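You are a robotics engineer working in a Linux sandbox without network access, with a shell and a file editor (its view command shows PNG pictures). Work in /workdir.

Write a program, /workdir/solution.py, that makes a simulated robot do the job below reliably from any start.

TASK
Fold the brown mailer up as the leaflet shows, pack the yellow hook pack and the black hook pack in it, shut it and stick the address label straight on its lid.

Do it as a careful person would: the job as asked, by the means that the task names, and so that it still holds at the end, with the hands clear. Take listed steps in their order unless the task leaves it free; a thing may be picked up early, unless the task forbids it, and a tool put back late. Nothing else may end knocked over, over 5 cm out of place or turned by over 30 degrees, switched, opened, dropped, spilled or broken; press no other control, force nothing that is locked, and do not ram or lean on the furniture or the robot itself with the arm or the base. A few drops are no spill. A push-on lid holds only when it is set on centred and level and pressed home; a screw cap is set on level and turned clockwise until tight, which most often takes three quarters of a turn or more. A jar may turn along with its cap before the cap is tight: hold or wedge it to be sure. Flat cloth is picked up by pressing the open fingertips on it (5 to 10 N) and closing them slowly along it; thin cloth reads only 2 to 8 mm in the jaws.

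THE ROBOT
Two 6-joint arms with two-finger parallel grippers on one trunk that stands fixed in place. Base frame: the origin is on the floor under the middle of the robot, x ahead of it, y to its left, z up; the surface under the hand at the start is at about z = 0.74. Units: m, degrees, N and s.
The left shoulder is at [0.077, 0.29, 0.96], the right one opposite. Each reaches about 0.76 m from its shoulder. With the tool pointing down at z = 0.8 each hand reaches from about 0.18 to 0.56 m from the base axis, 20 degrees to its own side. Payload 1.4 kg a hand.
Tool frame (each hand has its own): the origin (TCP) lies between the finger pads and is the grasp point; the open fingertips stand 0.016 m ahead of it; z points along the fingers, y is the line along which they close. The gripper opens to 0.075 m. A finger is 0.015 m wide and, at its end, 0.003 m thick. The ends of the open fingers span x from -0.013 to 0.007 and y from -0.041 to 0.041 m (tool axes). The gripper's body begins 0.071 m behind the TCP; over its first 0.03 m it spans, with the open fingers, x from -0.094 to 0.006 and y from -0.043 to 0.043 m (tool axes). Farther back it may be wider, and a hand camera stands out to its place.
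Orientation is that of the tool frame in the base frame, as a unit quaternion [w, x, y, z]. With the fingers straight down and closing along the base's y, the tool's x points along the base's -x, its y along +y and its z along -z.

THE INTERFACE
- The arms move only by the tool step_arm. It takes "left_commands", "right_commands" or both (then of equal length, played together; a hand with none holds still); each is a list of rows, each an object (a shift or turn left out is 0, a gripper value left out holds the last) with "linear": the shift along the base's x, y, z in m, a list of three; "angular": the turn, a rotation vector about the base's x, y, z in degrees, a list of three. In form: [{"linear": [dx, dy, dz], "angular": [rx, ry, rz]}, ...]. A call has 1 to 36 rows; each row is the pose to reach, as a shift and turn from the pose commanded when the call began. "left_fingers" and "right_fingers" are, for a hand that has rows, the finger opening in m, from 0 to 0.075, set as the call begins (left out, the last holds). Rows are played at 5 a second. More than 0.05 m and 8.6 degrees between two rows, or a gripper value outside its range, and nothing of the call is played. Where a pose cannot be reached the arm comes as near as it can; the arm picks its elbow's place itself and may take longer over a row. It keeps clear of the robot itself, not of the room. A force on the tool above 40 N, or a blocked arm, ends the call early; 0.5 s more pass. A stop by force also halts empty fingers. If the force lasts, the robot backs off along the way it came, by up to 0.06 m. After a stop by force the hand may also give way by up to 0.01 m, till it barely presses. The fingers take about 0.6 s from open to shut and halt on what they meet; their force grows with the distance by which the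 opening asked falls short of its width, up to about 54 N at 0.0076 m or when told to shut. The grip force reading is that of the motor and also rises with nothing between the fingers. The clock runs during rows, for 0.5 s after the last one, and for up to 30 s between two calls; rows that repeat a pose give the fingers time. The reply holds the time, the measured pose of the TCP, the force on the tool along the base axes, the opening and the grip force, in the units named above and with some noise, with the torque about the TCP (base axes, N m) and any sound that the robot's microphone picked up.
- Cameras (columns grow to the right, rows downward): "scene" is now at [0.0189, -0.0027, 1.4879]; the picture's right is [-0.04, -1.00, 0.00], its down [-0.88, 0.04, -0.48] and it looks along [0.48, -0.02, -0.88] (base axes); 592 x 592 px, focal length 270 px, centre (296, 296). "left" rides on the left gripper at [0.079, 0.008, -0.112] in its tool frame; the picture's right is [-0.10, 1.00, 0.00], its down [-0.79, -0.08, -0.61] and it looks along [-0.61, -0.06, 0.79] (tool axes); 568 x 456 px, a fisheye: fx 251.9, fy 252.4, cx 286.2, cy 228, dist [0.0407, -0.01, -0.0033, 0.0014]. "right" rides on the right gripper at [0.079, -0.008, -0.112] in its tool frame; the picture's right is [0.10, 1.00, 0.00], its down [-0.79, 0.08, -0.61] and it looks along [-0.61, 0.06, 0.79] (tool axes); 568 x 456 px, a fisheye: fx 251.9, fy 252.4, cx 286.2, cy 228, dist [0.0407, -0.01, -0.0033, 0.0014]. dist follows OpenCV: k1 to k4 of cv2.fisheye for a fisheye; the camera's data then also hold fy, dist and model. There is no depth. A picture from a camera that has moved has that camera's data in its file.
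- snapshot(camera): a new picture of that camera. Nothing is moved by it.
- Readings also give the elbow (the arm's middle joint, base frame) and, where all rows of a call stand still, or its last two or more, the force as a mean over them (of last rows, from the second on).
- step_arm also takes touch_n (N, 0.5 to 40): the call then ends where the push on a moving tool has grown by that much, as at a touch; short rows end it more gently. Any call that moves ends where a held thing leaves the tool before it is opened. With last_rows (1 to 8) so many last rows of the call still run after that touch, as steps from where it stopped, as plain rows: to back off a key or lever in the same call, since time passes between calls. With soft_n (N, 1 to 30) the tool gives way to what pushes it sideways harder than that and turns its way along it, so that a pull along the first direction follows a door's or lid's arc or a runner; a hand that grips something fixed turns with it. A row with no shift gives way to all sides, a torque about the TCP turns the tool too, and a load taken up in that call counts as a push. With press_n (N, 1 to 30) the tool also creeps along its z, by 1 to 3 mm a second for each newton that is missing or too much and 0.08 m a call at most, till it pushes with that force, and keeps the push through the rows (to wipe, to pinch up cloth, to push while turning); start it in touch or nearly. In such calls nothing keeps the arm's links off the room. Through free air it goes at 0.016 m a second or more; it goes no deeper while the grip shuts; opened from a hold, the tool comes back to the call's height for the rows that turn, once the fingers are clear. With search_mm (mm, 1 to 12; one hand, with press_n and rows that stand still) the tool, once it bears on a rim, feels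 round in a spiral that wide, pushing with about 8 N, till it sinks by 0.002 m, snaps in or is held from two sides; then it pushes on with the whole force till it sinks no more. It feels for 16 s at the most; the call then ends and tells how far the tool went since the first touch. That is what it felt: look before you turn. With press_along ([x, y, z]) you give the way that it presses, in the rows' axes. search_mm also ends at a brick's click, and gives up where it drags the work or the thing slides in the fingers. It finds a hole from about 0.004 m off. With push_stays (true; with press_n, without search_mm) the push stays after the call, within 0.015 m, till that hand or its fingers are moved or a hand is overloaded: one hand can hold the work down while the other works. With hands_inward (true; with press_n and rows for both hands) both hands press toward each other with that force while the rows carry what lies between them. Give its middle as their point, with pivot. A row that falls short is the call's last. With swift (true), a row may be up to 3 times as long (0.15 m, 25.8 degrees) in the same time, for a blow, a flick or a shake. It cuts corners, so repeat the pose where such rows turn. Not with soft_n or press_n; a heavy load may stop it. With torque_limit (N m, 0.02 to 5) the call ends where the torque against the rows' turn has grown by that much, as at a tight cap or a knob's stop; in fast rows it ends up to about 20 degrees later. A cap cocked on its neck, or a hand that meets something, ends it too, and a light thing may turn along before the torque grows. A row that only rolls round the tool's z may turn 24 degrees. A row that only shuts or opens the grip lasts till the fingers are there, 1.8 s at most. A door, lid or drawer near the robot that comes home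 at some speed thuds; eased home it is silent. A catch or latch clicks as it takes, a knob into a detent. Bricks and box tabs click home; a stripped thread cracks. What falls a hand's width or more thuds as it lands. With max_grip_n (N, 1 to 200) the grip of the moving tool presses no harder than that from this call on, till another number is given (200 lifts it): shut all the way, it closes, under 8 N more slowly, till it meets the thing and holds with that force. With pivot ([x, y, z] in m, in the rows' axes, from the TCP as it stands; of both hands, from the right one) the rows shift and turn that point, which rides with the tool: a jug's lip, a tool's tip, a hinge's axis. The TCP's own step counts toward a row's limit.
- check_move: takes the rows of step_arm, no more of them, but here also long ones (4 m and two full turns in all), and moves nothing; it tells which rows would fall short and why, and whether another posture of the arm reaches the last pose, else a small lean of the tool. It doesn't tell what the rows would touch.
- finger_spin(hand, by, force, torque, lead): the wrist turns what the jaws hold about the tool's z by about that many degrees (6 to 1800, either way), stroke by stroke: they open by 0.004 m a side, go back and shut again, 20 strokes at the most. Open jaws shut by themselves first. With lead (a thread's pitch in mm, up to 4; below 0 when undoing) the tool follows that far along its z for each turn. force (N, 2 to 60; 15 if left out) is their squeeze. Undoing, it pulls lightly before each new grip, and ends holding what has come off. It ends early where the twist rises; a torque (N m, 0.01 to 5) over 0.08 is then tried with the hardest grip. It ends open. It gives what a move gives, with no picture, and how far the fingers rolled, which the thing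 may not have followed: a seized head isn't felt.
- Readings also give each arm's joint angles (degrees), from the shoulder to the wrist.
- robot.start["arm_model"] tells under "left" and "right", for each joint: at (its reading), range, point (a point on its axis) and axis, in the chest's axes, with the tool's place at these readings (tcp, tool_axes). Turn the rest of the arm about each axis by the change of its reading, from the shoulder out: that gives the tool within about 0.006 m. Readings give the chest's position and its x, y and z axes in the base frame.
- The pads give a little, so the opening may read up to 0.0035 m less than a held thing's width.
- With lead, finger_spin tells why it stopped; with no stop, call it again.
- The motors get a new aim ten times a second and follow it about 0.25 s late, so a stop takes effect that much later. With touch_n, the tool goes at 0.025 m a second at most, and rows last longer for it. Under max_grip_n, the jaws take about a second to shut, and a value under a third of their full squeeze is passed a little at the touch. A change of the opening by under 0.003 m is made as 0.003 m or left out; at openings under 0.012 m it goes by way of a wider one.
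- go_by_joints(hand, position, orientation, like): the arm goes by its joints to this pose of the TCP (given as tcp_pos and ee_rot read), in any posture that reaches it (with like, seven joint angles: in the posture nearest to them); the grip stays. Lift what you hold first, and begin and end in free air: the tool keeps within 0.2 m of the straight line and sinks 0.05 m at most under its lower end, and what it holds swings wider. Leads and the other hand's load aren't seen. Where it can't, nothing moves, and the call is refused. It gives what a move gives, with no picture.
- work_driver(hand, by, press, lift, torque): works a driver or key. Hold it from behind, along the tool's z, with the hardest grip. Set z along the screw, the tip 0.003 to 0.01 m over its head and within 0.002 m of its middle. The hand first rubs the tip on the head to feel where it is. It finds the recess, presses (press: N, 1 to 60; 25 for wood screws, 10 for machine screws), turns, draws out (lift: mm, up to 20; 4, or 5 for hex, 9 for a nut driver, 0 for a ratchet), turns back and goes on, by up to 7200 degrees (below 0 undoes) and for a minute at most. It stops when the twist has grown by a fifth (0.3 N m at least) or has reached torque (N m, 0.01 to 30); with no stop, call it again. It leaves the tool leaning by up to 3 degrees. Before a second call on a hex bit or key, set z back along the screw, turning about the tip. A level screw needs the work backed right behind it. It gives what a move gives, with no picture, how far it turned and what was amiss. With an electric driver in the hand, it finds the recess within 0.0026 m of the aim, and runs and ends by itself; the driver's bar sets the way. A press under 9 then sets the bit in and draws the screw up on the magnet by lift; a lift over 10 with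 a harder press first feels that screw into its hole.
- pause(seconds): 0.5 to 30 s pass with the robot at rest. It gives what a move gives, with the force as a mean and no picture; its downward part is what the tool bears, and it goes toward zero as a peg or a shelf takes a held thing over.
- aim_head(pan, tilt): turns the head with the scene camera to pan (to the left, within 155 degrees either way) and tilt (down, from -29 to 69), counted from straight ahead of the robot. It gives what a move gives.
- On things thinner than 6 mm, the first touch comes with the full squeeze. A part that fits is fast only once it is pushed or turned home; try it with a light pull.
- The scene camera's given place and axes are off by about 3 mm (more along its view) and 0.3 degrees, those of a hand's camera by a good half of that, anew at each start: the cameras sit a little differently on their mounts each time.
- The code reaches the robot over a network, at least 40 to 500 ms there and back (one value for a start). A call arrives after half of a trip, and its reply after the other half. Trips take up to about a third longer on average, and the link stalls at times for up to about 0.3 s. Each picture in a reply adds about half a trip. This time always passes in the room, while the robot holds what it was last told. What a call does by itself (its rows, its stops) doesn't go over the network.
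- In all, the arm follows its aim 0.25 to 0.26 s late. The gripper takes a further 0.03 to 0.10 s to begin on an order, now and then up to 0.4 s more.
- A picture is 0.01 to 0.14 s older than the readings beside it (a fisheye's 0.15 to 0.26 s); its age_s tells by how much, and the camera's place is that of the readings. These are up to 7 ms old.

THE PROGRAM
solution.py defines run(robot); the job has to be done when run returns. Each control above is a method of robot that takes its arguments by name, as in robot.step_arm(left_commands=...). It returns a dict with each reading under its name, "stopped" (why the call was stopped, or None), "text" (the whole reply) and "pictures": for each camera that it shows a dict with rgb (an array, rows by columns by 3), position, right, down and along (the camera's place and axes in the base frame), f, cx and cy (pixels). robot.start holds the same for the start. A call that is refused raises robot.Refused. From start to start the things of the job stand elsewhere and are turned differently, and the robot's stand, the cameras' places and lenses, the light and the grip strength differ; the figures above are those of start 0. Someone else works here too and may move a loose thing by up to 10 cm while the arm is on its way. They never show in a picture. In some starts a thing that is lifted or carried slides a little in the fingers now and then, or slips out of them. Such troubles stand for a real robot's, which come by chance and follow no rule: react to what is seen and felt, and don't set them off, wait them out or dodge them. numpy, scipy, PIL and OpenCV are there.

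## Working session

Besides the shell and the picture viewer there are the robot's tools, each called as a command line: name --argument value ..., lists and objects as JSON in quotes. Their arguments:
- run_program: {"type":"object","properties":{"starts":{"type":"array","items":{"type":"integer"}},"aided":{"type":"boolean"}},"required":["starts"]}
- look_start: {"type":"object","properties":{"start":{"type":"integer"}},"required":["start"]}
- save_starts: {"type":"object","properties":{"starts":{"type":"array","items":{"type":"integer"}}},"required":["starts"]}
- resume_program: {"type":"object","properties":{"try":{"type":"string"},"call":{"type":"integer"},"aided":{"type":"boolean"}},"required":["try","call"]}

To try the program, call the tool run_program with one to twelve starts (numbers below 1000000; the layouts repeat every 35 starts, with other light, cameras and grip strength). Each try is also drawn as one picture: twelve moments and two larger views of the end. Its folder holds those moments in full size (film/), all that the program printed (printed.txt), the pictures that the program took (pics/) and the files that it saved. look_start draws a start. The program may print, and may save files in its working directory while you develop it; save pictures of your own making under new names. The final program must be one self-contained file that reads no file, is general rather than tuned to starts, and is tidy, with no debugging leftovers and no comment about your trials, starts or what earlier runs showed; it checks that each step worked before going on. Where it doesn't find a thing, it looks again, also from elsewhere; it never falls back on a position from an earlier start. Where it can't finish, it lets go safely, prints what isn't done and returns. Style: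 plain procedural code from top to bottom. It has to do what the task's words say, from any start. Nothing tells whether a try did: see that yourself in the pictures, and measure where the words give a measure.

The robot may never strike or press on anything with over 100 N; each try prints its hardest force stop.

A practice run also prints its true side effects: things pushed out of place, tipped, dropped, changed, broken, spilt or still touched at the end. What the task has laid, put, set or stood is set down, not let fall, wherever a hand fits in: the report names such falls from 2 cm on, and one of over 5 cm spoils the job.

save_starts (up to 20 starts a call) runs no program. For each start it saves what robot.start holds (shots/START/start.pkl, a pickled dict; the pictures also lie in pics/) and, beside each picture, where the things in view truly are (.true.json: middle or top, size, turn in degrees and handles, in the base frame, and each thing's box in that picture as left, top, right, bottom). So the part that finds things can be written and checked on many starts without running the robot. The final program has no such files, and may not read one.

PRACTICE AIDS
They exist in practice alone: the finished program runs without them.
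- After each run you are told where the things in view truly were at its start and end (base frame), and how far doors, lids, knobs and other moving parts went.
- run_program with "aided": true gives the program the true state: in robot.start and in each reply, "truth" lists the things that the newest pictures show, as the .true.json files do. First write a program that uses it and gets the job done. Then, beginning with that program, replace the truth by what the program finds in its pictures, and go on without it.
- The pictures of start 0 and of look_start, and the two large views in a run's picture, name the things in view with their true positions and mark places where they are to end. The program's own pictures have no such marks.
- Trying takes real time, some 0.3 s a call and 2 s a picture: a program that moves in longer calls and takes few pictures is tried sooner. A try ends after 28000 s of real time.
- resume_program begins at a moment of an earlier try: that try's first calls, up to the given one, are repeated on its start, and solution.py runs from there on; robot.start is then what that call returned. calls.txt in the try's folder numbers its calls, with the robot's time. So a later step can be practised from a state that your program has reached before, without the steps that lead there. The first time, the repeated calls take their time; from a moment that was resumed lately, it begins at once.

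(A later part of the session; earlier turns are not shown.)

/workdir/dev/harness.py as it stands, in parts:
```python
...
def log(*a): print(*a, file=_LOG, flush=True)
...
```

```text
truly, at the start (base frame, m): brown mailer middle [0.443, 0.115, 0.741], turned -96.0 degrees; hook pack middle [0.363, 0.473, 0.749], turned 132.0 degrees; brown mailer inside top [0.447, 0.115, 0.743], turned -96.0 degrees; hook pack middle [0.577, 0.348, 0.749], turned -6.0 degrees; address label middle [0.526, -0.129, 0.815], turned -125.0 degrees; brown mailer left front ear middle [0.369, 0.234, 0.741], turned to -0.0 degrees (shut 90.0, open 0.0); brown mailer right front ear middle [0.346, 0.015, 0.741], turned to -0.0 degrees (shut 90.0, open 0.0); brown mailer front wall middle [0.357, 0.125, 0.741], turned to 0.0 degrees (shut 90.0, open 0.0); brown mailer left outer wall middle [0.456, 0.234, 0.741], turned to -0.0 degrees (shut 90.0, open 0.0); brown mailer right wall top middle [0.427, -0.037, 0.741], turned to 0.0 degrees (shut 90.0, open 0.0); brown mailer left wall top middle [0.459, 0.267, 0.741], turned to 0.0 degrees (shut 90.0, open 0.0); brown mailer right inner wall middle [0.423, -0.07, 0.741], turned to 0.0 degrees (shut 90.0, open 0.0); brown mailer right outer wall middle [0.43, -0.003, 0.741], turned to -0.0 degrees (shut 90.0, open 0.0); brown mailer left inner wall middle [0.463, 0.3, 0.741], turned to 0.0 degrees (shut 90.0, open 0.0); brown mailer left back ear middle [0.54, 0.216, 0.741], turned to 0.0 degrees (shut 90.0, open 0.0); brown mailer right back ear middle [0.516, -0.003, 0.741], turned to 0.0 degrees (shut 90.0, open 0.0)
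truly, at the end (base frame, m): brown mailer middle [0.453, 0.046, 0.741], turned -63.0 degrees; hook pack middle [0.476, 0.017, 0.752], turned 24.0 degrees; brown mailer inside top [0.457, 0.048, 0.743], turned -63.0 degrees; hook pack middle [0.449, 0.077, 0.752], turned 27.0 degrees; address label middle [0.526, -0.129, 0.815], turned -125.0 degrees; brown mailer back wall middle [0.504, 0.071, 0.772], turned to 89.9 degrees (shut 90.0, open 0.0); brown mailer lid middle [0.503, 0.071, 0.857], turned to 1.1 degrees (shut 90.0, open 0.0); brown mailer left lid wing middle [0.45, 0.128, 0.858], turned to 95.6 degrees (shut 90.0, open 0.0); brown mailer left inner wall middle [0.417, 0.119, 0.772], turned to 87.2 degrees (shut 90.0, open 0.0); brown mailer left wall top middle [0.415, 0.122, 0.802], turned to 92.1 degrees (shut 90.0, open 0.0); brown mailer right inner wall middle [0.489, -0.027, 0.772], turned to 86.2 degrees (shut 90.0, open 0.0); brown mailer right lid wing middle [0.52, -0.013, 0.858], turned to 76.4 degrees (shut 90.0, open 0.0); brown mailer right wall top middle [0.491, -0.03, 0.802], turned to 93.1 degrees (shut 90.0, open 0.0); brown mailer left outer wall middle [0.414, 0.125, 0.772], turned to 89.5 degrees (shut 90.0, open 0.0); brown mailer right outer wall middle [0.493, -0.033, 0.772], turned to 89.6 degrees (shut 90.0, open 0.0); brown mailer front wall middle [0.402, 0.02, 0.772], turned to 89.4 degrees (shut 90.0, open 0.0)
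truly, parts that move: brown mailer left front ear turns from 90 (shut) to 0 (open) degrees: -0 at the start, -0 to 172 on the way, 89.5 at the end; brown mailer right front ear turns from 90 (shut) to 0 (open) degrees: -0 at the start, -0 to 172 on the way, 89.5 at the end; brown mailer front wall turns from 90 (shut) to 0 (open) degrees: 0 at the start, 0 to 90.7 on the way, 89.4 at the end; brown mailer left outer wall turns from 90 (shut) to 0 (open) degrees: -0 at the start, -0.1 to 90.5 on the way, 89.5 at the end; brown mailer right wall top turns from 90 (shut) to 0 (open) degrees: 0 at the start, -0.4 to 98.5 on the way, 93.1 at the end; brown mailer left wall top turns from 90 (shut) to 0 (open) degrees: 0 at the start, 0 to 93.6 on the way, 92.1 at the end; brown mailer right inner wall turns from 90 (shut) to 0 (open) degrees: 0 at the start, 0 to 110.2 on the way, 86.2 at the end; brown mailer right outer wall turns from 90 (shut) to 0 (open) degrees: -0 at the start, -0 to 90.5 on the way, 89.6 at the end
[369] shut_lid F=89 T=58 rfe=90 lo=90 lt=92 ro=90 rt=93 ri=86 lw=96 rw=76
Setback: the lid did not stay shut.
[421] shut_lid F=89 rfe=90 lo=90 lt=92 li=87 ro=90 rt=93 ri=86 lw=96 rw=76
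Setback: the lid did not stay shut.
[436] shut_lid F=89 B=90 Lid=1 lo=90 lt=92 li=87 ro=90 rt=93 ri=86 lw=96 rw=76
Failed('the right arm cannot reach its pose')
calls 437 t=1001 F=89 B=90 Lid=1 lo=90 lt=92 li=87 ro=90 rt=93 ri=86 lw=96 rw=76

start 25: the program ran to its end; ended at 918 s after 448 calls; force stops 0; side effects: none; picture: runs/110_start25/film.png
truly, at the start (base frame, m): brown mailer middle [0.361, -0.016, 0.741], turned -125.0 degrees; hook pack middle [0.488, 0.393, 0.749], turned -124.0 degrees; brown mailer inside top [0.364, -0.018, 0.743], turned -125.0 degrees; hook pack middle [0.572, 0.28, 0.749], turned -7.0 degrees; address label middle [0.462, -0.335, 0.815], turned -85.0 degrees; brown mailer right outer wall middle [0.292, -0.113, 0.741], turned to -0.0 degrees (shut 90.0, open 0.0); brown mailer right wall top middle [0.272, -0.14, 0.741], turned to 0.0 degrees (shut 90.0, open 0.0); brown mailer right back ear middle [0.367, -0.155, 0.741], turned to 0.0 degrees (shut 90.0, open 0.0); brown mailer right inner wall middle [0.253, -0.167, 0.741], turned to 0.0 degrees (shut 90.0, open 0.0); brown mailer right front ear middle [0.228, -0.056, 0.741], turned to -0.0 degrees (shut 90.0, open 0.0); brown mailer back wall middle [0.432, -0.066, 0.741], turned to -0.0 degrees (shut 90.0, open 0.0); brown mailer front wall middle [0.29, 0.035, 0.741], turned to 0.0 degrees (shut 90.0, open 0.0); brown mailer right lid wing middle [0.444, -0.197, 0.741], turned to 0.0 degrees (shut 90.0, open 0.0); brown mailer lid middle [0.502, -0.116, 0.741], turned to -0.0 degrees (shut 90.0, open 0.0); brown mailer left front ear middle [0.355, 0.123, 0.741], turned to -0.0 degrees (shut 90.0, open 0.0); brown mailer left outer wall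 middle [0.43, 0.081, 0.741], turned to -0.0 degrees (shut 90.0, open 0.0)
truly, at the end (base frame, m): brown mailer inside top [0.411, -0.024, 0.743], turned -85.0 degrees; address label middle [0.406, -0.042, 0.802], turned -84.0 degrees; door lever middle [0.089, 0.514, 1.021], turned to -0.0 degrees (shut 0.0, open 40.0)
truly, parts that move: brown mailer right outer wall turns from 90 (shut) to 0 (open) degrees: -0 at the start, -0 to 90.5 on the way, 89.6 at the end; brown mailer right wall top turns from 90 (shut) to 0 (open) degrees: 0 at the start, -0.3 to 98.6 on the way, 86.4 at the end; brown mailer right back ear turns from 90 (shut) to 0 (open) degrees: 0 at the start, -18.2 to 171.9 on the way, 89.5 at the end; brown mailer right inner wall turns from 90 (shut) to 0 (open) degrees: 0 at the start, 0 to 108.3 on the way, 92.9 at the end; brown mailer right front ear turns from 90 (shut) to 0 (open) degrees: -0 at the start, -0 to 165.3 on the way, 89.5 at the end; brown mailer back wall turns from 90 (shut) to 0 (open) degrees: -0 at the start, -0 to 145 on the way, 91.2 at the end; brown mailer front wall turns from 90 (shut) to 0 (open) degrees: 0 at the start, 0 to 95.5 on the way, 89.3 at the end; brown mailer right lid wing turns from 90 (shut) to 0 (open) degrees: 0 at the start, -0.5 to 172 on the way, 96.7 at the end
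calls 448 t=918

start 28: the program ran to its end; ended at 997 s after 515 calls; force stops 1, the hardest at 41 N; side effects: none; picture: runs/110_start28/film.png
truly, at the start (base frame, m): brown mailer middle [0.325, 0.025, 0.741], turned -84.0 degrees; hook pack middle [0.329, 0.347, 0.749], turned 163.0 degrees; brown mailer inside top [0.329, 0.026, 0.743], turned -84.0 degrees; hook pack middle [0.5, 0.25, 0.749], turned 18.0 degrees; address label middle [0.423, -0.358, 0.815], turned -94.0 degrees; brown mailer left wall top middle [0.308, 0.177, 0.741], turned to 0.0 degrees (shut 90.0, open 0.0); brown mailer left inner wall middle [0.304, 0.21, 0.741], turned to 0.0 degrees (shut 90.0, open 0.0); brown mailer left outer wall middle [0.312, 0.144, 0.741], turned to -0.0 degrees (shut 90.0, open 0.0); brown mailer left back ear middle [0.398, 0.144, 0.741], turned to 0.0 degrees (shut 90.0, open 0.0); brown mailer left front ear middle [0.228, 0.125, 0.741], turned to -0.0 degrees (shut 90.0, open 0.0); brown mailer right front ear middle [0.252, -0.093, 0.741], turned to -0.0 degrees (shut 90.0, open 0.0); brown mailer left lid wing middle [0.486, 0.144, 0.741], turned to 0.0 degrees (shut 90.0, open 0.0); brown mailer right outer wall middle [0.339, -0.093, 0.741], turned to -0.0 degrees (shut 90.0, open 0.0); brown mailer back wall middle [0.412, 0.035, 0.741], turned to -0.0 degrees (shut 90.0, open 0.0); brown mailer right wall top middle [0.342, -0.126, 0.741], turned to 0.0 degrees (shut 90.0, open 0.0); brown mailer front wall middle [0.239, 0.016, 0.741], turned to -0.0 degrees (shut 90.0, open 0.0)
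truly, at the end (base frame, m): brown mailer inside top [0.396, 0.01, 0.743], turned -89.0 degrees; address label middle [0.392, -0.008, 0.802], turned -87.0 degrees; door lever middle [0.089, 0.464, 1.021], turned to -0.0 degrees (shut 0.0, open 40.0); label feeder middle [0.463, -0.36, 0.777], turned -94.0 degrees
truly, parts that move: brown mailer left wall top turns from 90 (shut) to 0 (open) degrees: 0 at the start, 0 to 91.3 on the way, 90 at the end; brown mailer left inner wall turns from 90 (shut) to 0 (open) degrees: 0 at the start, -0.1 to 117.7 on the way, 89.3 at the end; brown mailer left outer wall turns from 90 (shut) to 0 (open) degrees: -0 at the start, -0.7 to 90.4 on the way, 89.5 at the end; brown mailer left back ear turns from 90 (shut) to 0 (open) degrees: 0 at the start, -17.3 to 158.7 on the way, 89.5 at the end; brown mailer left front ear turns from 90 (shut) to 0 (open) degrees: -0 at the start, -0 to 170.1 on the way, 89.5 at the end; brown mailer right front ear turns from 90 (shut) to 0 (open) degrees: -0 at the start, -0 to 165.6 on the way, 89.5 at the end; brown mailer left lid wing turns from 90 (shut) to 0 (open) degrees: 0 at the start, -0.1 to 172 on the way, 95.6 at the end; brown mailer right outer wall turns from 90 (shut) to 0 (open) degrees: -0 at the start, -1.2 to 90.5 on the way, 89.6 at the end
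[206] fold_side_right F=90 B=90 lfe=90 rfe=90 rbe=92 lo=90 lt=87 li=93 rw=1
Setback: the right side wall did not roll over.
[248] fold_side_right F=91 lfe=90 rfe=90 lbe=90 rbe=90 lo=90 lt=86 li=93 ro=90 rt=70 ri=109
Setback: a move was cut short: stopped in row 2 (right hand): the force on the tool passed its limit at 41 N (the readings are from after the stop); the commanded pose is now the measured one.
calls 515 t=997
```

```bash
cd /workdir; cat > dev/st.sh <<'EOF'
#!/bin/bash
# st.sh RUN STAGE FROM_PATTERN N [attempt]
awk "/===== $2/{n++} n==1" runs/$1/log.txt | grep -A${4:-20} -m1 -E "$3" | sed -E 's/^([0-9]+) [a-z_<>]*>/\1 /; s/ +\| +/ | /' | grep -v "PIC" | cut -c1-${5:-170}
EOF
chmod +x dev/st.sh; echo 27; dev/st.sh 110_start27 fold_side_right raise_flat 14; echo 28; dev/st.sh 110_start28 fold_side_right get_under 16; echo 21; dev/st.sh 110_start21 fold_side_right "track " 27
```

```text
27
204 raise_flat_side L(-48,41,33)d(-4,1,-1)F(-4,1,10)w2.2 R(-20,-148,90)d(-1,-2,-3)F(-3,-2,0)w0.0 | F=91 ro=49 box+1,-3,+0
205 raise_flat_side L(-48,41,33)d(1,10,-0)F(-2,4,11)w2.3 R(-4,-78,79)d(5,-13,-15)F(-4,-2,1)w60.2 | ro=90 rt=4 ri=3 box+8,+9,+4
206 roll_side L(-48,41,33)d(2,10,-0)F(1,4,10)w2.2 R(-8,-70,56)d(2,-3,3)F(-4,-5,3)w60.2 | rt=65 ri=11 box+8,+9,+3
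207 roll_side L(-48,41,33)d(-3,4,-0)F(-4,-3,12)w2.2 R(5,-74,44)d(2,3,7)F(-3,-2,3)w46.3 | ro=88 rt=98 box+1,-1,+1
208 roll_side L(-48,41,33)d(-2,4,-0)F(-1,-2,11)w2.2 R(16,-74,31)d(-0,3,11)F(-6,-5,7)w26.2 | ri=45 box+2,-0,+2
209 roll_side L(-48,41,33)d(-1,5,-0)F(-2,-1,10)w2.2 R(36,-78,24)d(-3,7,6)F(-5,-5,4)w26.7 | ri=56 box+4,+0,+2
210 roll_side L(-48,41,33)d(1,5,-0)F(-2,-0,8)w2.2 R(36,-85,24)d(1,11,7)F(-1,0,1)w17.3 | ro=90 rt=82 ri=84 box+7,+2,+2
211 grip R(36,-85,24)d(1,11,7)F(-1,2,0)w17.8 | rt=84 ri=82 box+7,+2,+2
212 grip R(36,-85,24)d(1,11,7)F(-0,3,1)w25.9 | rbe=90 ri=76 box+6,+2,+2
213 roll_side L(-48,41,33)d(0,5,-0)F(-1,-0,10)w2.1 R(36,-85,32)d(-0,10,0)F(1,2,-2)w26.0 | box+5,+1,+1
214 grip R(36,-85,32)d(-0,9,-0)F(1,2,0)w17.8 | ri=82 box+5,+1,+1
FAILED Failed('the right side wall did not roll over') F=91 lfe=90 rfe=90 rbe=90 lo=90 lt=85 li=94 ro=89 rt=84 ri=82 rw=1
215 clear_hands L(-47,46,33)d(-1,1,-1)F(-1,-0,-1)w2.1 | box+5,+1,+1
216 grip L(-47,46,33)d(-1,1,-1)F(-2,0,0)w22.1 | box+5,+1,+1
217 clear_hands L(-46,74,74)d(-1,-0,0)F(-3,-1,-1)w22.1 | box+5,+1,+1
28
195 get_under_side L(-59,49,42)d(-2,3,-2)F(2,-0,-1)w2.3 | box-5,+13,+1
196 get_under_side R(-30,-190,7)d(-3,-2,-2)F(-2,-2,4)w0.0 | ro=-1 box-5,+13,+1
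197 get_under_side L(-57,42,34)d(7,-8,6)F(-3,2,10)w2.3 | box+2,-7,+0
   track 0.81 box-6,+1,+3 at [386.2  47.9] -6
199 raise_flat_side L(-68,48,34)d(7,-7,6)F(1,-0,11)w2.3 R(-20,-148,90)d(-2,-0,-1)F(-4,-0,2)w0.0 | box-6,+1,+3
200 raise_flat_side L(-68,48,34)d(7,-7,6)F(-1,-0,10)w2.3 R(-4,-78,79)d(-4,-1,-4)F(-1,-2,3)w59.7 | box-6,+1,+3
201 roll_side L(-68,48,34)d(7,-7,6)F(1,-1,11)w2.3 R(-8,-70,56)d(-6,-6,-7)F(1,-1,-2)w59.7 | box-6,+1,+3
202 roll_side L(-68,48,34)d(8,-7,7)F(1,-2,8)w2.3 R(5,-74,44)d(-9,-14,-14)F(-2,-3,1)w45.6 | box-6,+1,+3
203 roll_side L(-68,48,34)d(8,-7,6)F(2,-1,10)w2.3 R(16,-74,31)d(-5,-11,-7)F(-1,-4,2)w27.7 | rfe=85 box-6,+1,+3
204 roll_side L(-68,48,34)d(8,-7,6)F(-2,-1,9)w2.3 R(36,-78,24)d(-3,-2,-3)F(-1,-3,2)w27.7 | box-6,+1,+3
205 roll_side L(-68,48,34)d(8,-7,6)F(-1,-0,9)w2.3 R(36,-85,24)d(-3,-2,-4)F(1,4,-2)w10.5 | rfe=88 box-6,+1,+3
206 grip R(36,-85,24)d(-3,1,-3)F(0,2,0)w2.7 | rfe=90 rbe=92 box-5,+2,+3
FAILED Failed('the right side wall did not roll over') F=90 B=90 lfe=90 rfe=90 rbe=92 lo=90 lt=87 li=93 rw=1
207 clear_hands L(-60,40,40)d(-2,0,-2)F(0,0,-2)w2.3 | box-5,+2,+3
208 grip L(-60,40,40)d(-2,1,-2)F(-1,-0,-0)w22.6 | rbe=90 box-2,+3,+1
209 clear_hands L(-62,71,80)d(-0,3,-0)F(-2,-1,-2)w22.6 | box-2,+4,-0
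21
   track 0.95 box+1,-2,-0 t1 back 91/91 at [346.1  14.2] -3
176 travel R(79,-171,45)d(-2,-1,-2)F(-1,-1,3)w0.0 | box+1,-2,-0 t1
177 fold_back_ear L(-53,41,33)d(1,-1,2)F(2,-1,8)w2.3 R(81,-129,33)d(0,-8,-3)F(2,-3,2)w0.0 | box+1,-1,-0
178 bend L(-53,41,33)d(0,-2,2)F(0,-1,9)w2.3 R(44,-43,33)d(3,1,2)F(-1,0,1)w0.0 | rbe=13 box-0,-1,-0
179 fold_back_ear L(-53,41,33)d(-0,-2,1)F(1,0,9)w2.3 R(3,-69,87)d(-0,-1,1)F(-1,0,-3)w0.0 | box+1,-1,-0
180 travel R(-74,-121,36)d(-2,-1,-3)F(-0,0,2)w0.0 | box-0,-1,-0
181 bend L(-53,41,33)d(-0,-1,1)F(-1,0,7)w2.3 R(-44,-48,45)d(-2,-3,-1)F(2,-2,-2)w0.0 | rfe=166 box+2,-0,+1
182 fold_front_ear L(-53,41,33)d(1,-1,1)F(-2,-0,8)w2.3 R(-10,-100,90)d(-2,1,-0)F(2,2,-3)w0.0 | rfe=88 box+1,-0,-0
183 travel R(-30,-235,27)d(-1,-0,-3)F(-0,0,3)w0.0 | box+1,-0,-0
184 get_under_side L(-53,48,42)d(-1,2,-1)F(2,-1,-3)w2.3 | box+2,+2,-0 t10
185 get_under_side R(-30,-190,7)d(-2,-3,-2)F(-1,-3,4)w0.0 | box+2,+2,-0 t10
186 get_under_side L(-51,41,33)d(2,-2,1)F(-4,-0,10)w2.3 | rt=21 ri=14 box+3,-3,-0
   track 0.85 box-1,-2,+1 at [350.1  13.4] -4
188 raise_flat_side L(-56,40,33)d(2,-2,1)F(-2,1,10)w2.3 R(-20,-148,90)d(-2,-0,-1)F(0,-0,-0)w0.0 | rt=29 ri=-1 box-1,-2,+1
189 raise_flat_side L(-56,40,33)d(2,-3,1)F(-2,0,8)w2.3 R(-4,-78,79)d(-2,-1,-3)F(-2,-2,2)w60.3 | box-1,-2,+1
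190 roll_side L(-56,40,33)d(2,-3,1)F(0,-0,10)w2.3 R(-8,-70,56)d(-5,-6,-6)F(-1,-2,-3)w60.3 | box-1,-2,+1
191 roll_side L(-56,40,33)d(3,-3,1)F(1,-2,9)w2.3 R(5,-74,44)d(-9,-13,-11)F(-2,-4,2)w46.2 | box-1,-2,+1
192 roll_side L(-56,40,33)d(3,-3,1)F(2,-2,8)w2.3 R(16,-74,31)d(-5,-10,-6)F(-1,-5,2)w28.3 | box-1,-2,+1
193 roll_side L(-56,40,33)d(3,-2,1)F(-3,0,8)w2.3 R(36,-78,24)d(-1,-1,-2)F(-1,-2,2)w28.3 | box-1,-2,+1
194 roll_side L(-56,40,33)d(2,-3,1)F(-2,1,9)w2.3 R(36,-85,24)d(-2,-1,-1)F(1,3,-3)w11.3 | box-1,-2,+1
195 grip R(36,-85,24)d(-1,-1,-1)F(0,2,-0)w0.0 | rfe=91 box-1,-2,+1
FAILED Failed('the right side wall did not roll over') F=90 B=90 lfe=90 rfe=91 rbe=13 lo=90 lt=81 li=98 rt=29 rw=2
196 clear_hands L(-54,37,35)d(-2,3,-2)F(-3,0,-3)w2.3 | box-1,-2,+1
197 grip L(-54,37,35)d(-2,3,-2)F(-2,1,-0)w22.3 | box-1,-2,+1
198 clear_hands L(-55,67,75)d(-0,2,0)F(-1,-1,-2)w22.3 | box-1,-2,+1
199 clear_hands L(-55,67,100)d(2,0,3)F(1,-0,-2)w22.3 | box-1,-2,+1
```

```bash
cd /workdir; wc -l src/*; ls; ls runs 2>/dev/null | tail -20
```

```text
   179 src/a_base.py
   261 src/b_motion.py
   194 src/c_camera.py
    95 src/d_blank.py
   217 src/e_setup.py
   105 src/f_model.py
    93 src/g_things.py
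   304 src/h_fold.py
   170 src/i_walls.py
   146 src/j_packs.py
   133 src/k_lid.py
    85 src/l_label.py
    73 src/m_job.py
  2055 total
dev
pics
runs
shots
solution.py
src
src_old
start0
106_start27
106_start4
106_start5
106_start6
106_start8
107_start12
108_start4
109_start6
110_start10
110_start13
110_start14
110_start16
110_start17
110_start18
110_start21
110_start22
110_start24
110_start25
110_start27
110_start28
```

```bash
cd /workdir; cat src/i_walls.py
```

```text
# ---------------------------------------------------------------- the ears and the side walls

def fold_back_ear(hand):
    """Reaches behind a back ear, under the lid's wing, and pushes it round till it lies against its wall."""
    name, along = hand + " back ear", -SIDE[hand] * 0.088
    at = lambda angle, radius, *slant, up=0: raised(slanted(hand, on_arc(name, angle, radius, along, 0.0045), *slant), up)
    beside = at(-24, 0.075, 49, 46, 95)
    hop(hand, backed(beside, 0.025), width=0)
    work(hand, [beside, at(-24, 0.05, 49, 46, 95)], speed=0.1)
    bend(hand, name, 0.043, [(angle, along, *slant) for angle, *slant in (
        (-15, 49, 47, 95), (10, 49, 52, 90), (45, 49, 50, 90), (70, 46, 38, 90), (92, 36, 32, 90), (128, 35, 32, 90), (170, 40, 44, 90))], rest=4)
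    work(hand, [at(145, 0.048, 38, 38, 90, up=0.007), at(120, 0.054, 38, 36, 90, up=0.025), at(112, 0.055, 38, 30, 90, up=0.055)])
    S["angles"][name] = 88


def fold_front_ear(hand):
    s, name = SIDE[hand], hand + " front ear"
    hop(hand, slanted(hand, on_arc(name, -18, 0.039, s * 0.092, 0.0045), 50, 15, 90), width=0)
    bend(hand, name, 0.039, [(angle, s * along, lean, pitch, 90) for angle, along, lean, pitch in (
        (-18, 0.092, 50, 15), (75, 0.092, 50, 15), (100, 0.093, 50, 0), (125, 0.097, 45, -10), (166, 0.1, 40, -12))], rest=4)
    work(hand, [slanted(hand, on_arc(name, 110, 0.045, s * 0.1, 0.005), 45, 0, 90), slanted(hand, (-0.01, s * 0.1, 0.09), 45, 10, 90)])
    S["angles"][name] = 88


def right_back_wall(hand):
    """Pushes the back wall upright by the lid."""
    start = np.clip(S["angles"]["back"] - 22, 40, 60)
    yaw = easiest(hand, lambda yaw: [behind_lid(hand, start, 0.084, 70 - start, v, yaw) for v in (0.15, 0.058)], (0, 8, 16))
    go(hand, behind_lid(hand, start, 0.084, 70 - start, 0.15, yaw), 0)
    push_lid(hand, [(start, 0.084, 70 - start, yaw), (78, 0.082, 5, yaw / 2), (100, 0.08, 0)], 3)
    leave_lid(hand, 72)


def get_under_side(hand, pitch):
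    """Tilts the mailer by its front wall, so that a side flap leaves the table, and slips the fingers under the flap."""
    s = SIDE[hand]
    holder, held, force = S["hold"]
    under = lambda v: slanted(hand, (-0.03, s * v, 0.007), 35, pitch)
    hop(hand, raised(under(0.235), 0.02), width=0)
    edge = S["box"] @ pose(p=(0, -s * 0.088, 0))
    move({holder: [(held, (0, 0, -2)), edge @ pose(rx(s * 11)) @ inv(edge) @ held]}, speed=0.08, rest=1)
    move({hand: [raised(under(0.215), 0.008), under(0.19)]}, speed=0.1)
    hinge = S["box"] @ crease_frame("front")
    upright = hinge @ pose(ry(-3)) @ inv(hinge) @ held
    move({holder: [held, (upright, (0, 0, -force))]}, speed=0.08)
    S["hold"] = holder, upright, force
    S["angles"].update({hand + " outer": 11, hand + " top": 8, hand + " inner": 7})
    track()


def on_side(hand, outer, top, inner, radius, u, push, lean, pitch, width=0.0):
    """The pose of jaws whose inner fingertip is on a side flap's inner wall, at these angles of its creases, and their push."""
    panel = placings({hand + " outer": outer, hand + " top": top, hand + " inner": inner})[hand + " inner"]
    point = apply(panel, (u, SIDE[hand] * (0.1561 + radius), -0.0025))
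    return slanted(hand, point, lean, pitch, finger=-width / 2), push * along_box(panel[:3, 2])


def raise_flat_side(hand, pitch):
    """Lifts a side flap upright by its far end, which begins to curl it."""
    work(hand, [on_side(hand, *way) for way in (
        (15, 2, 2, 0.038, -0.028, 0.2, 42, pitch), (35, 8, 6, 0.038, -0.025, 0.4, 55, min(pitch, 30)), (50, 11, 9, 0.04, -0.02, 0.5, 62, 25))], speed=0.08)
    work(hand, [on_side(hand, *way, 25, 0.06) for way in (
        (60, 14, 11, 0.04, -0.015, 0.6, 62), (75, 18, 14, 0.04, -0.015, 0.6, 62), (90, 22, 18, 0.04, -0.015, 0.8, 60))],
        speed=0.07, fingers={hand: 0.06})


def raise_curled_side(hand):
    """Pushes a side flap that has sprung back upright again, with the outer finger on its outer wall."""
    name = hand + " outer"
    behind = lambda angle: slanted(hand, on_arc(name, angle, 0.038, SIDE[hand] * 0.015, 0.002), 60, 25, finger=0.03)
    hop(hand, backed(behind(38), 0.035), 0.1, 0.06)
    work(hand, [behind(38)] + [(behind(angle), tangent(name, angle)) for angle in (55, 72, 90)], speed=0.07)


def follow_holder(before):
    """Takes the mailer to have slid along with the holding hand, as that gave way from an earlier pose."""
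    holder, held, force = S["hold"]
    now = tool(holder)
    slide = pose(rz(yaw_of(now @ inv(before))), apply(now, TIP) * (1, 1, 0)) @ pose(p=apply(before, TIP) * (-1, -1, 0))
    if distance(slide @ S["box"], S["box"]) > 0.005:
        S.update(box=slide @ S["box"], hold=(holder, slide @ held, force))


def roll_side(hand, before):
    """Rolls an upright side flap over the ears and pinches it together, so that its tabs come to their slots.
    before: the holding hand's pose when the mailer was last seen."""
    work(hand, [on_side(hand, *way, 25, 0.06) for way in ((90, 35, 30, 0.04, -0.015, 1, 45), (90, 50, 40, 0.038, -0.015, 1.2, 34))], speed=0.07)
    follow_holder(before)
    work(hand, [on_side(hand, 90, 68, 55, 0.033, 0, 1.7, 21, 35, 0.046)], speed=0.05, fingers={hand: 0.046})
    work(hand, [on_side(hand, 90, 80, 72, 0.038, 0.015, 1, 6, 46, 0.028)], speed=0.05, fingers={hand: 0.028})
    work(hand, [astride(hand, 0.078)], speed=0.05)
    work(hand, [astride(hand)], speed=0.05, fingers={hand: 0.011}, rest=1)
    grip({hand: 0}, 5, max_grip_n=6)
    if opening(hand) > 0.014:
        grip({hand: 0.026})
        work(hand, [astride(hand, z=0.032)])
        grip({hand: 0}, 6, max_grip_n=14)
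    require(0.007 < opening(hand) < 0.016, f"the {hand} side wall did not roll over")
    S["angles"].update({hand + " outer": 90, hand + " top": 85, hand + " inner": 95, "back": 88})


def astride(hand, v=0.085, z=0.024):
    """The pose of jaws that come from the front over a rolled side wall; a little lower, their throat bears on it."""
    return slanted(hand, (0.036, SIDE[hand] * v, z), 0, 52)


def lock_side(hand):
    """Presses on the rolled side wall till its tabs click home. Its ears let it down only with both walls upright,
    so the other hand rights the back wall, which the squeeze then keeps, and takes the front wall again."""
    helper, pressing = other(hand), astride(hand, z=0.017)
    for rightings in range(4):
        work(hand, [(pressing, (0, 0, -7))], rest=3)
        if not S["clicks"] and (rightings or hand == "right"):
            grip({hand: 0.014})
            grip({hand: 0}, 5, max_grip_n=10)
        if S["clicks"] or rightings == 3:
            break
        release()
        step_aside(helper)
        S["hold"] = hand, pressing, 7
        right_back_wall(helper)
        step_aside(helper)
        move({hand: astride(hand, z=0.028)})
        hold_front_wall(helper, angle=91)
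    work(hand, [astride(hand)])
    work(hand, [astride(hand), astride(hand, z=0.035), astride(hand, z=0.09)], speed=0.08, fingers={hand: 0.035}, max_grip_n=200)
    release()
    S["angles"].update(front=90 if S["clicks"] else 52, back=90 if S["clicks"] else 80)
    step_aside(*HANDS)
    require(S["clicks"], f"the tabs of the {hand} side wall did not click home")
    track("lid")


def fold_side(hand):
    """Folds a side's ears in, rolls its flap over them and locks it."""
    if S.get("side") != hand:
        S.update(side=hand, clicks=0)
    if not S["clicks"]:
        place, _ = choose_place(SIDE_POSES) if hand == "left" else choose_place(mirrored(SIDE_POSES) + PACKING_POSES, left=0.19)
        hold_front_wall(other(hand), place)
        track("back")
        pitch = easiest(hand, lambda pitch: [slanted(hand, (-0.03, SIDE[hand] * 0.235, 0.007), 35, pitch)], (30, 35, 25, 20, 15))
        if S["angles"][hand + " outer"] < 25:
            fold_back_ear(hand)
            fold_front_ear(hand)
            if hand == "left":
                right_back_wall(hand)
            get_under_side(hand, pitch)
        before = tool(other(hand))
        if S["angles"][hand + " top"] + S["angles"][hand + " inner"] > 55:
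            raise_curled_side(hand)
        else:
            if S["angles"][hand + " outer"] >= 25:
                hop(hand, slanted(hand, (-0.03, SIDE[hand] * 0.18, 0.03), 42, pitch), 0.1, 0)
            raise_flat_side(hand, pitch)
        roll_side(hand, before)
        lock_side(hand)


def press_sides():
    """Presses both side walls right down, on their tops."""
    for hand in HANDS:
        on_top = lambda lean: slanted(hand, (-0.01, SIDE[hand] * 0.081, 0.0645), lean, 22, 90)
        T = on_top(easiest(hand, lambda lean: [raised(on_top(lean), 0.045)], (-8, -3, 3, 10, 20)))
        hop(hand, raised(T, 0.02), 0.11, 0)
        move({hand: [T, (T, (0, 0, -13))]}, speed=0.06, rest=3)
        move({hand: [T, raised(T, 0.04)]})
        step_aside(hand)
```

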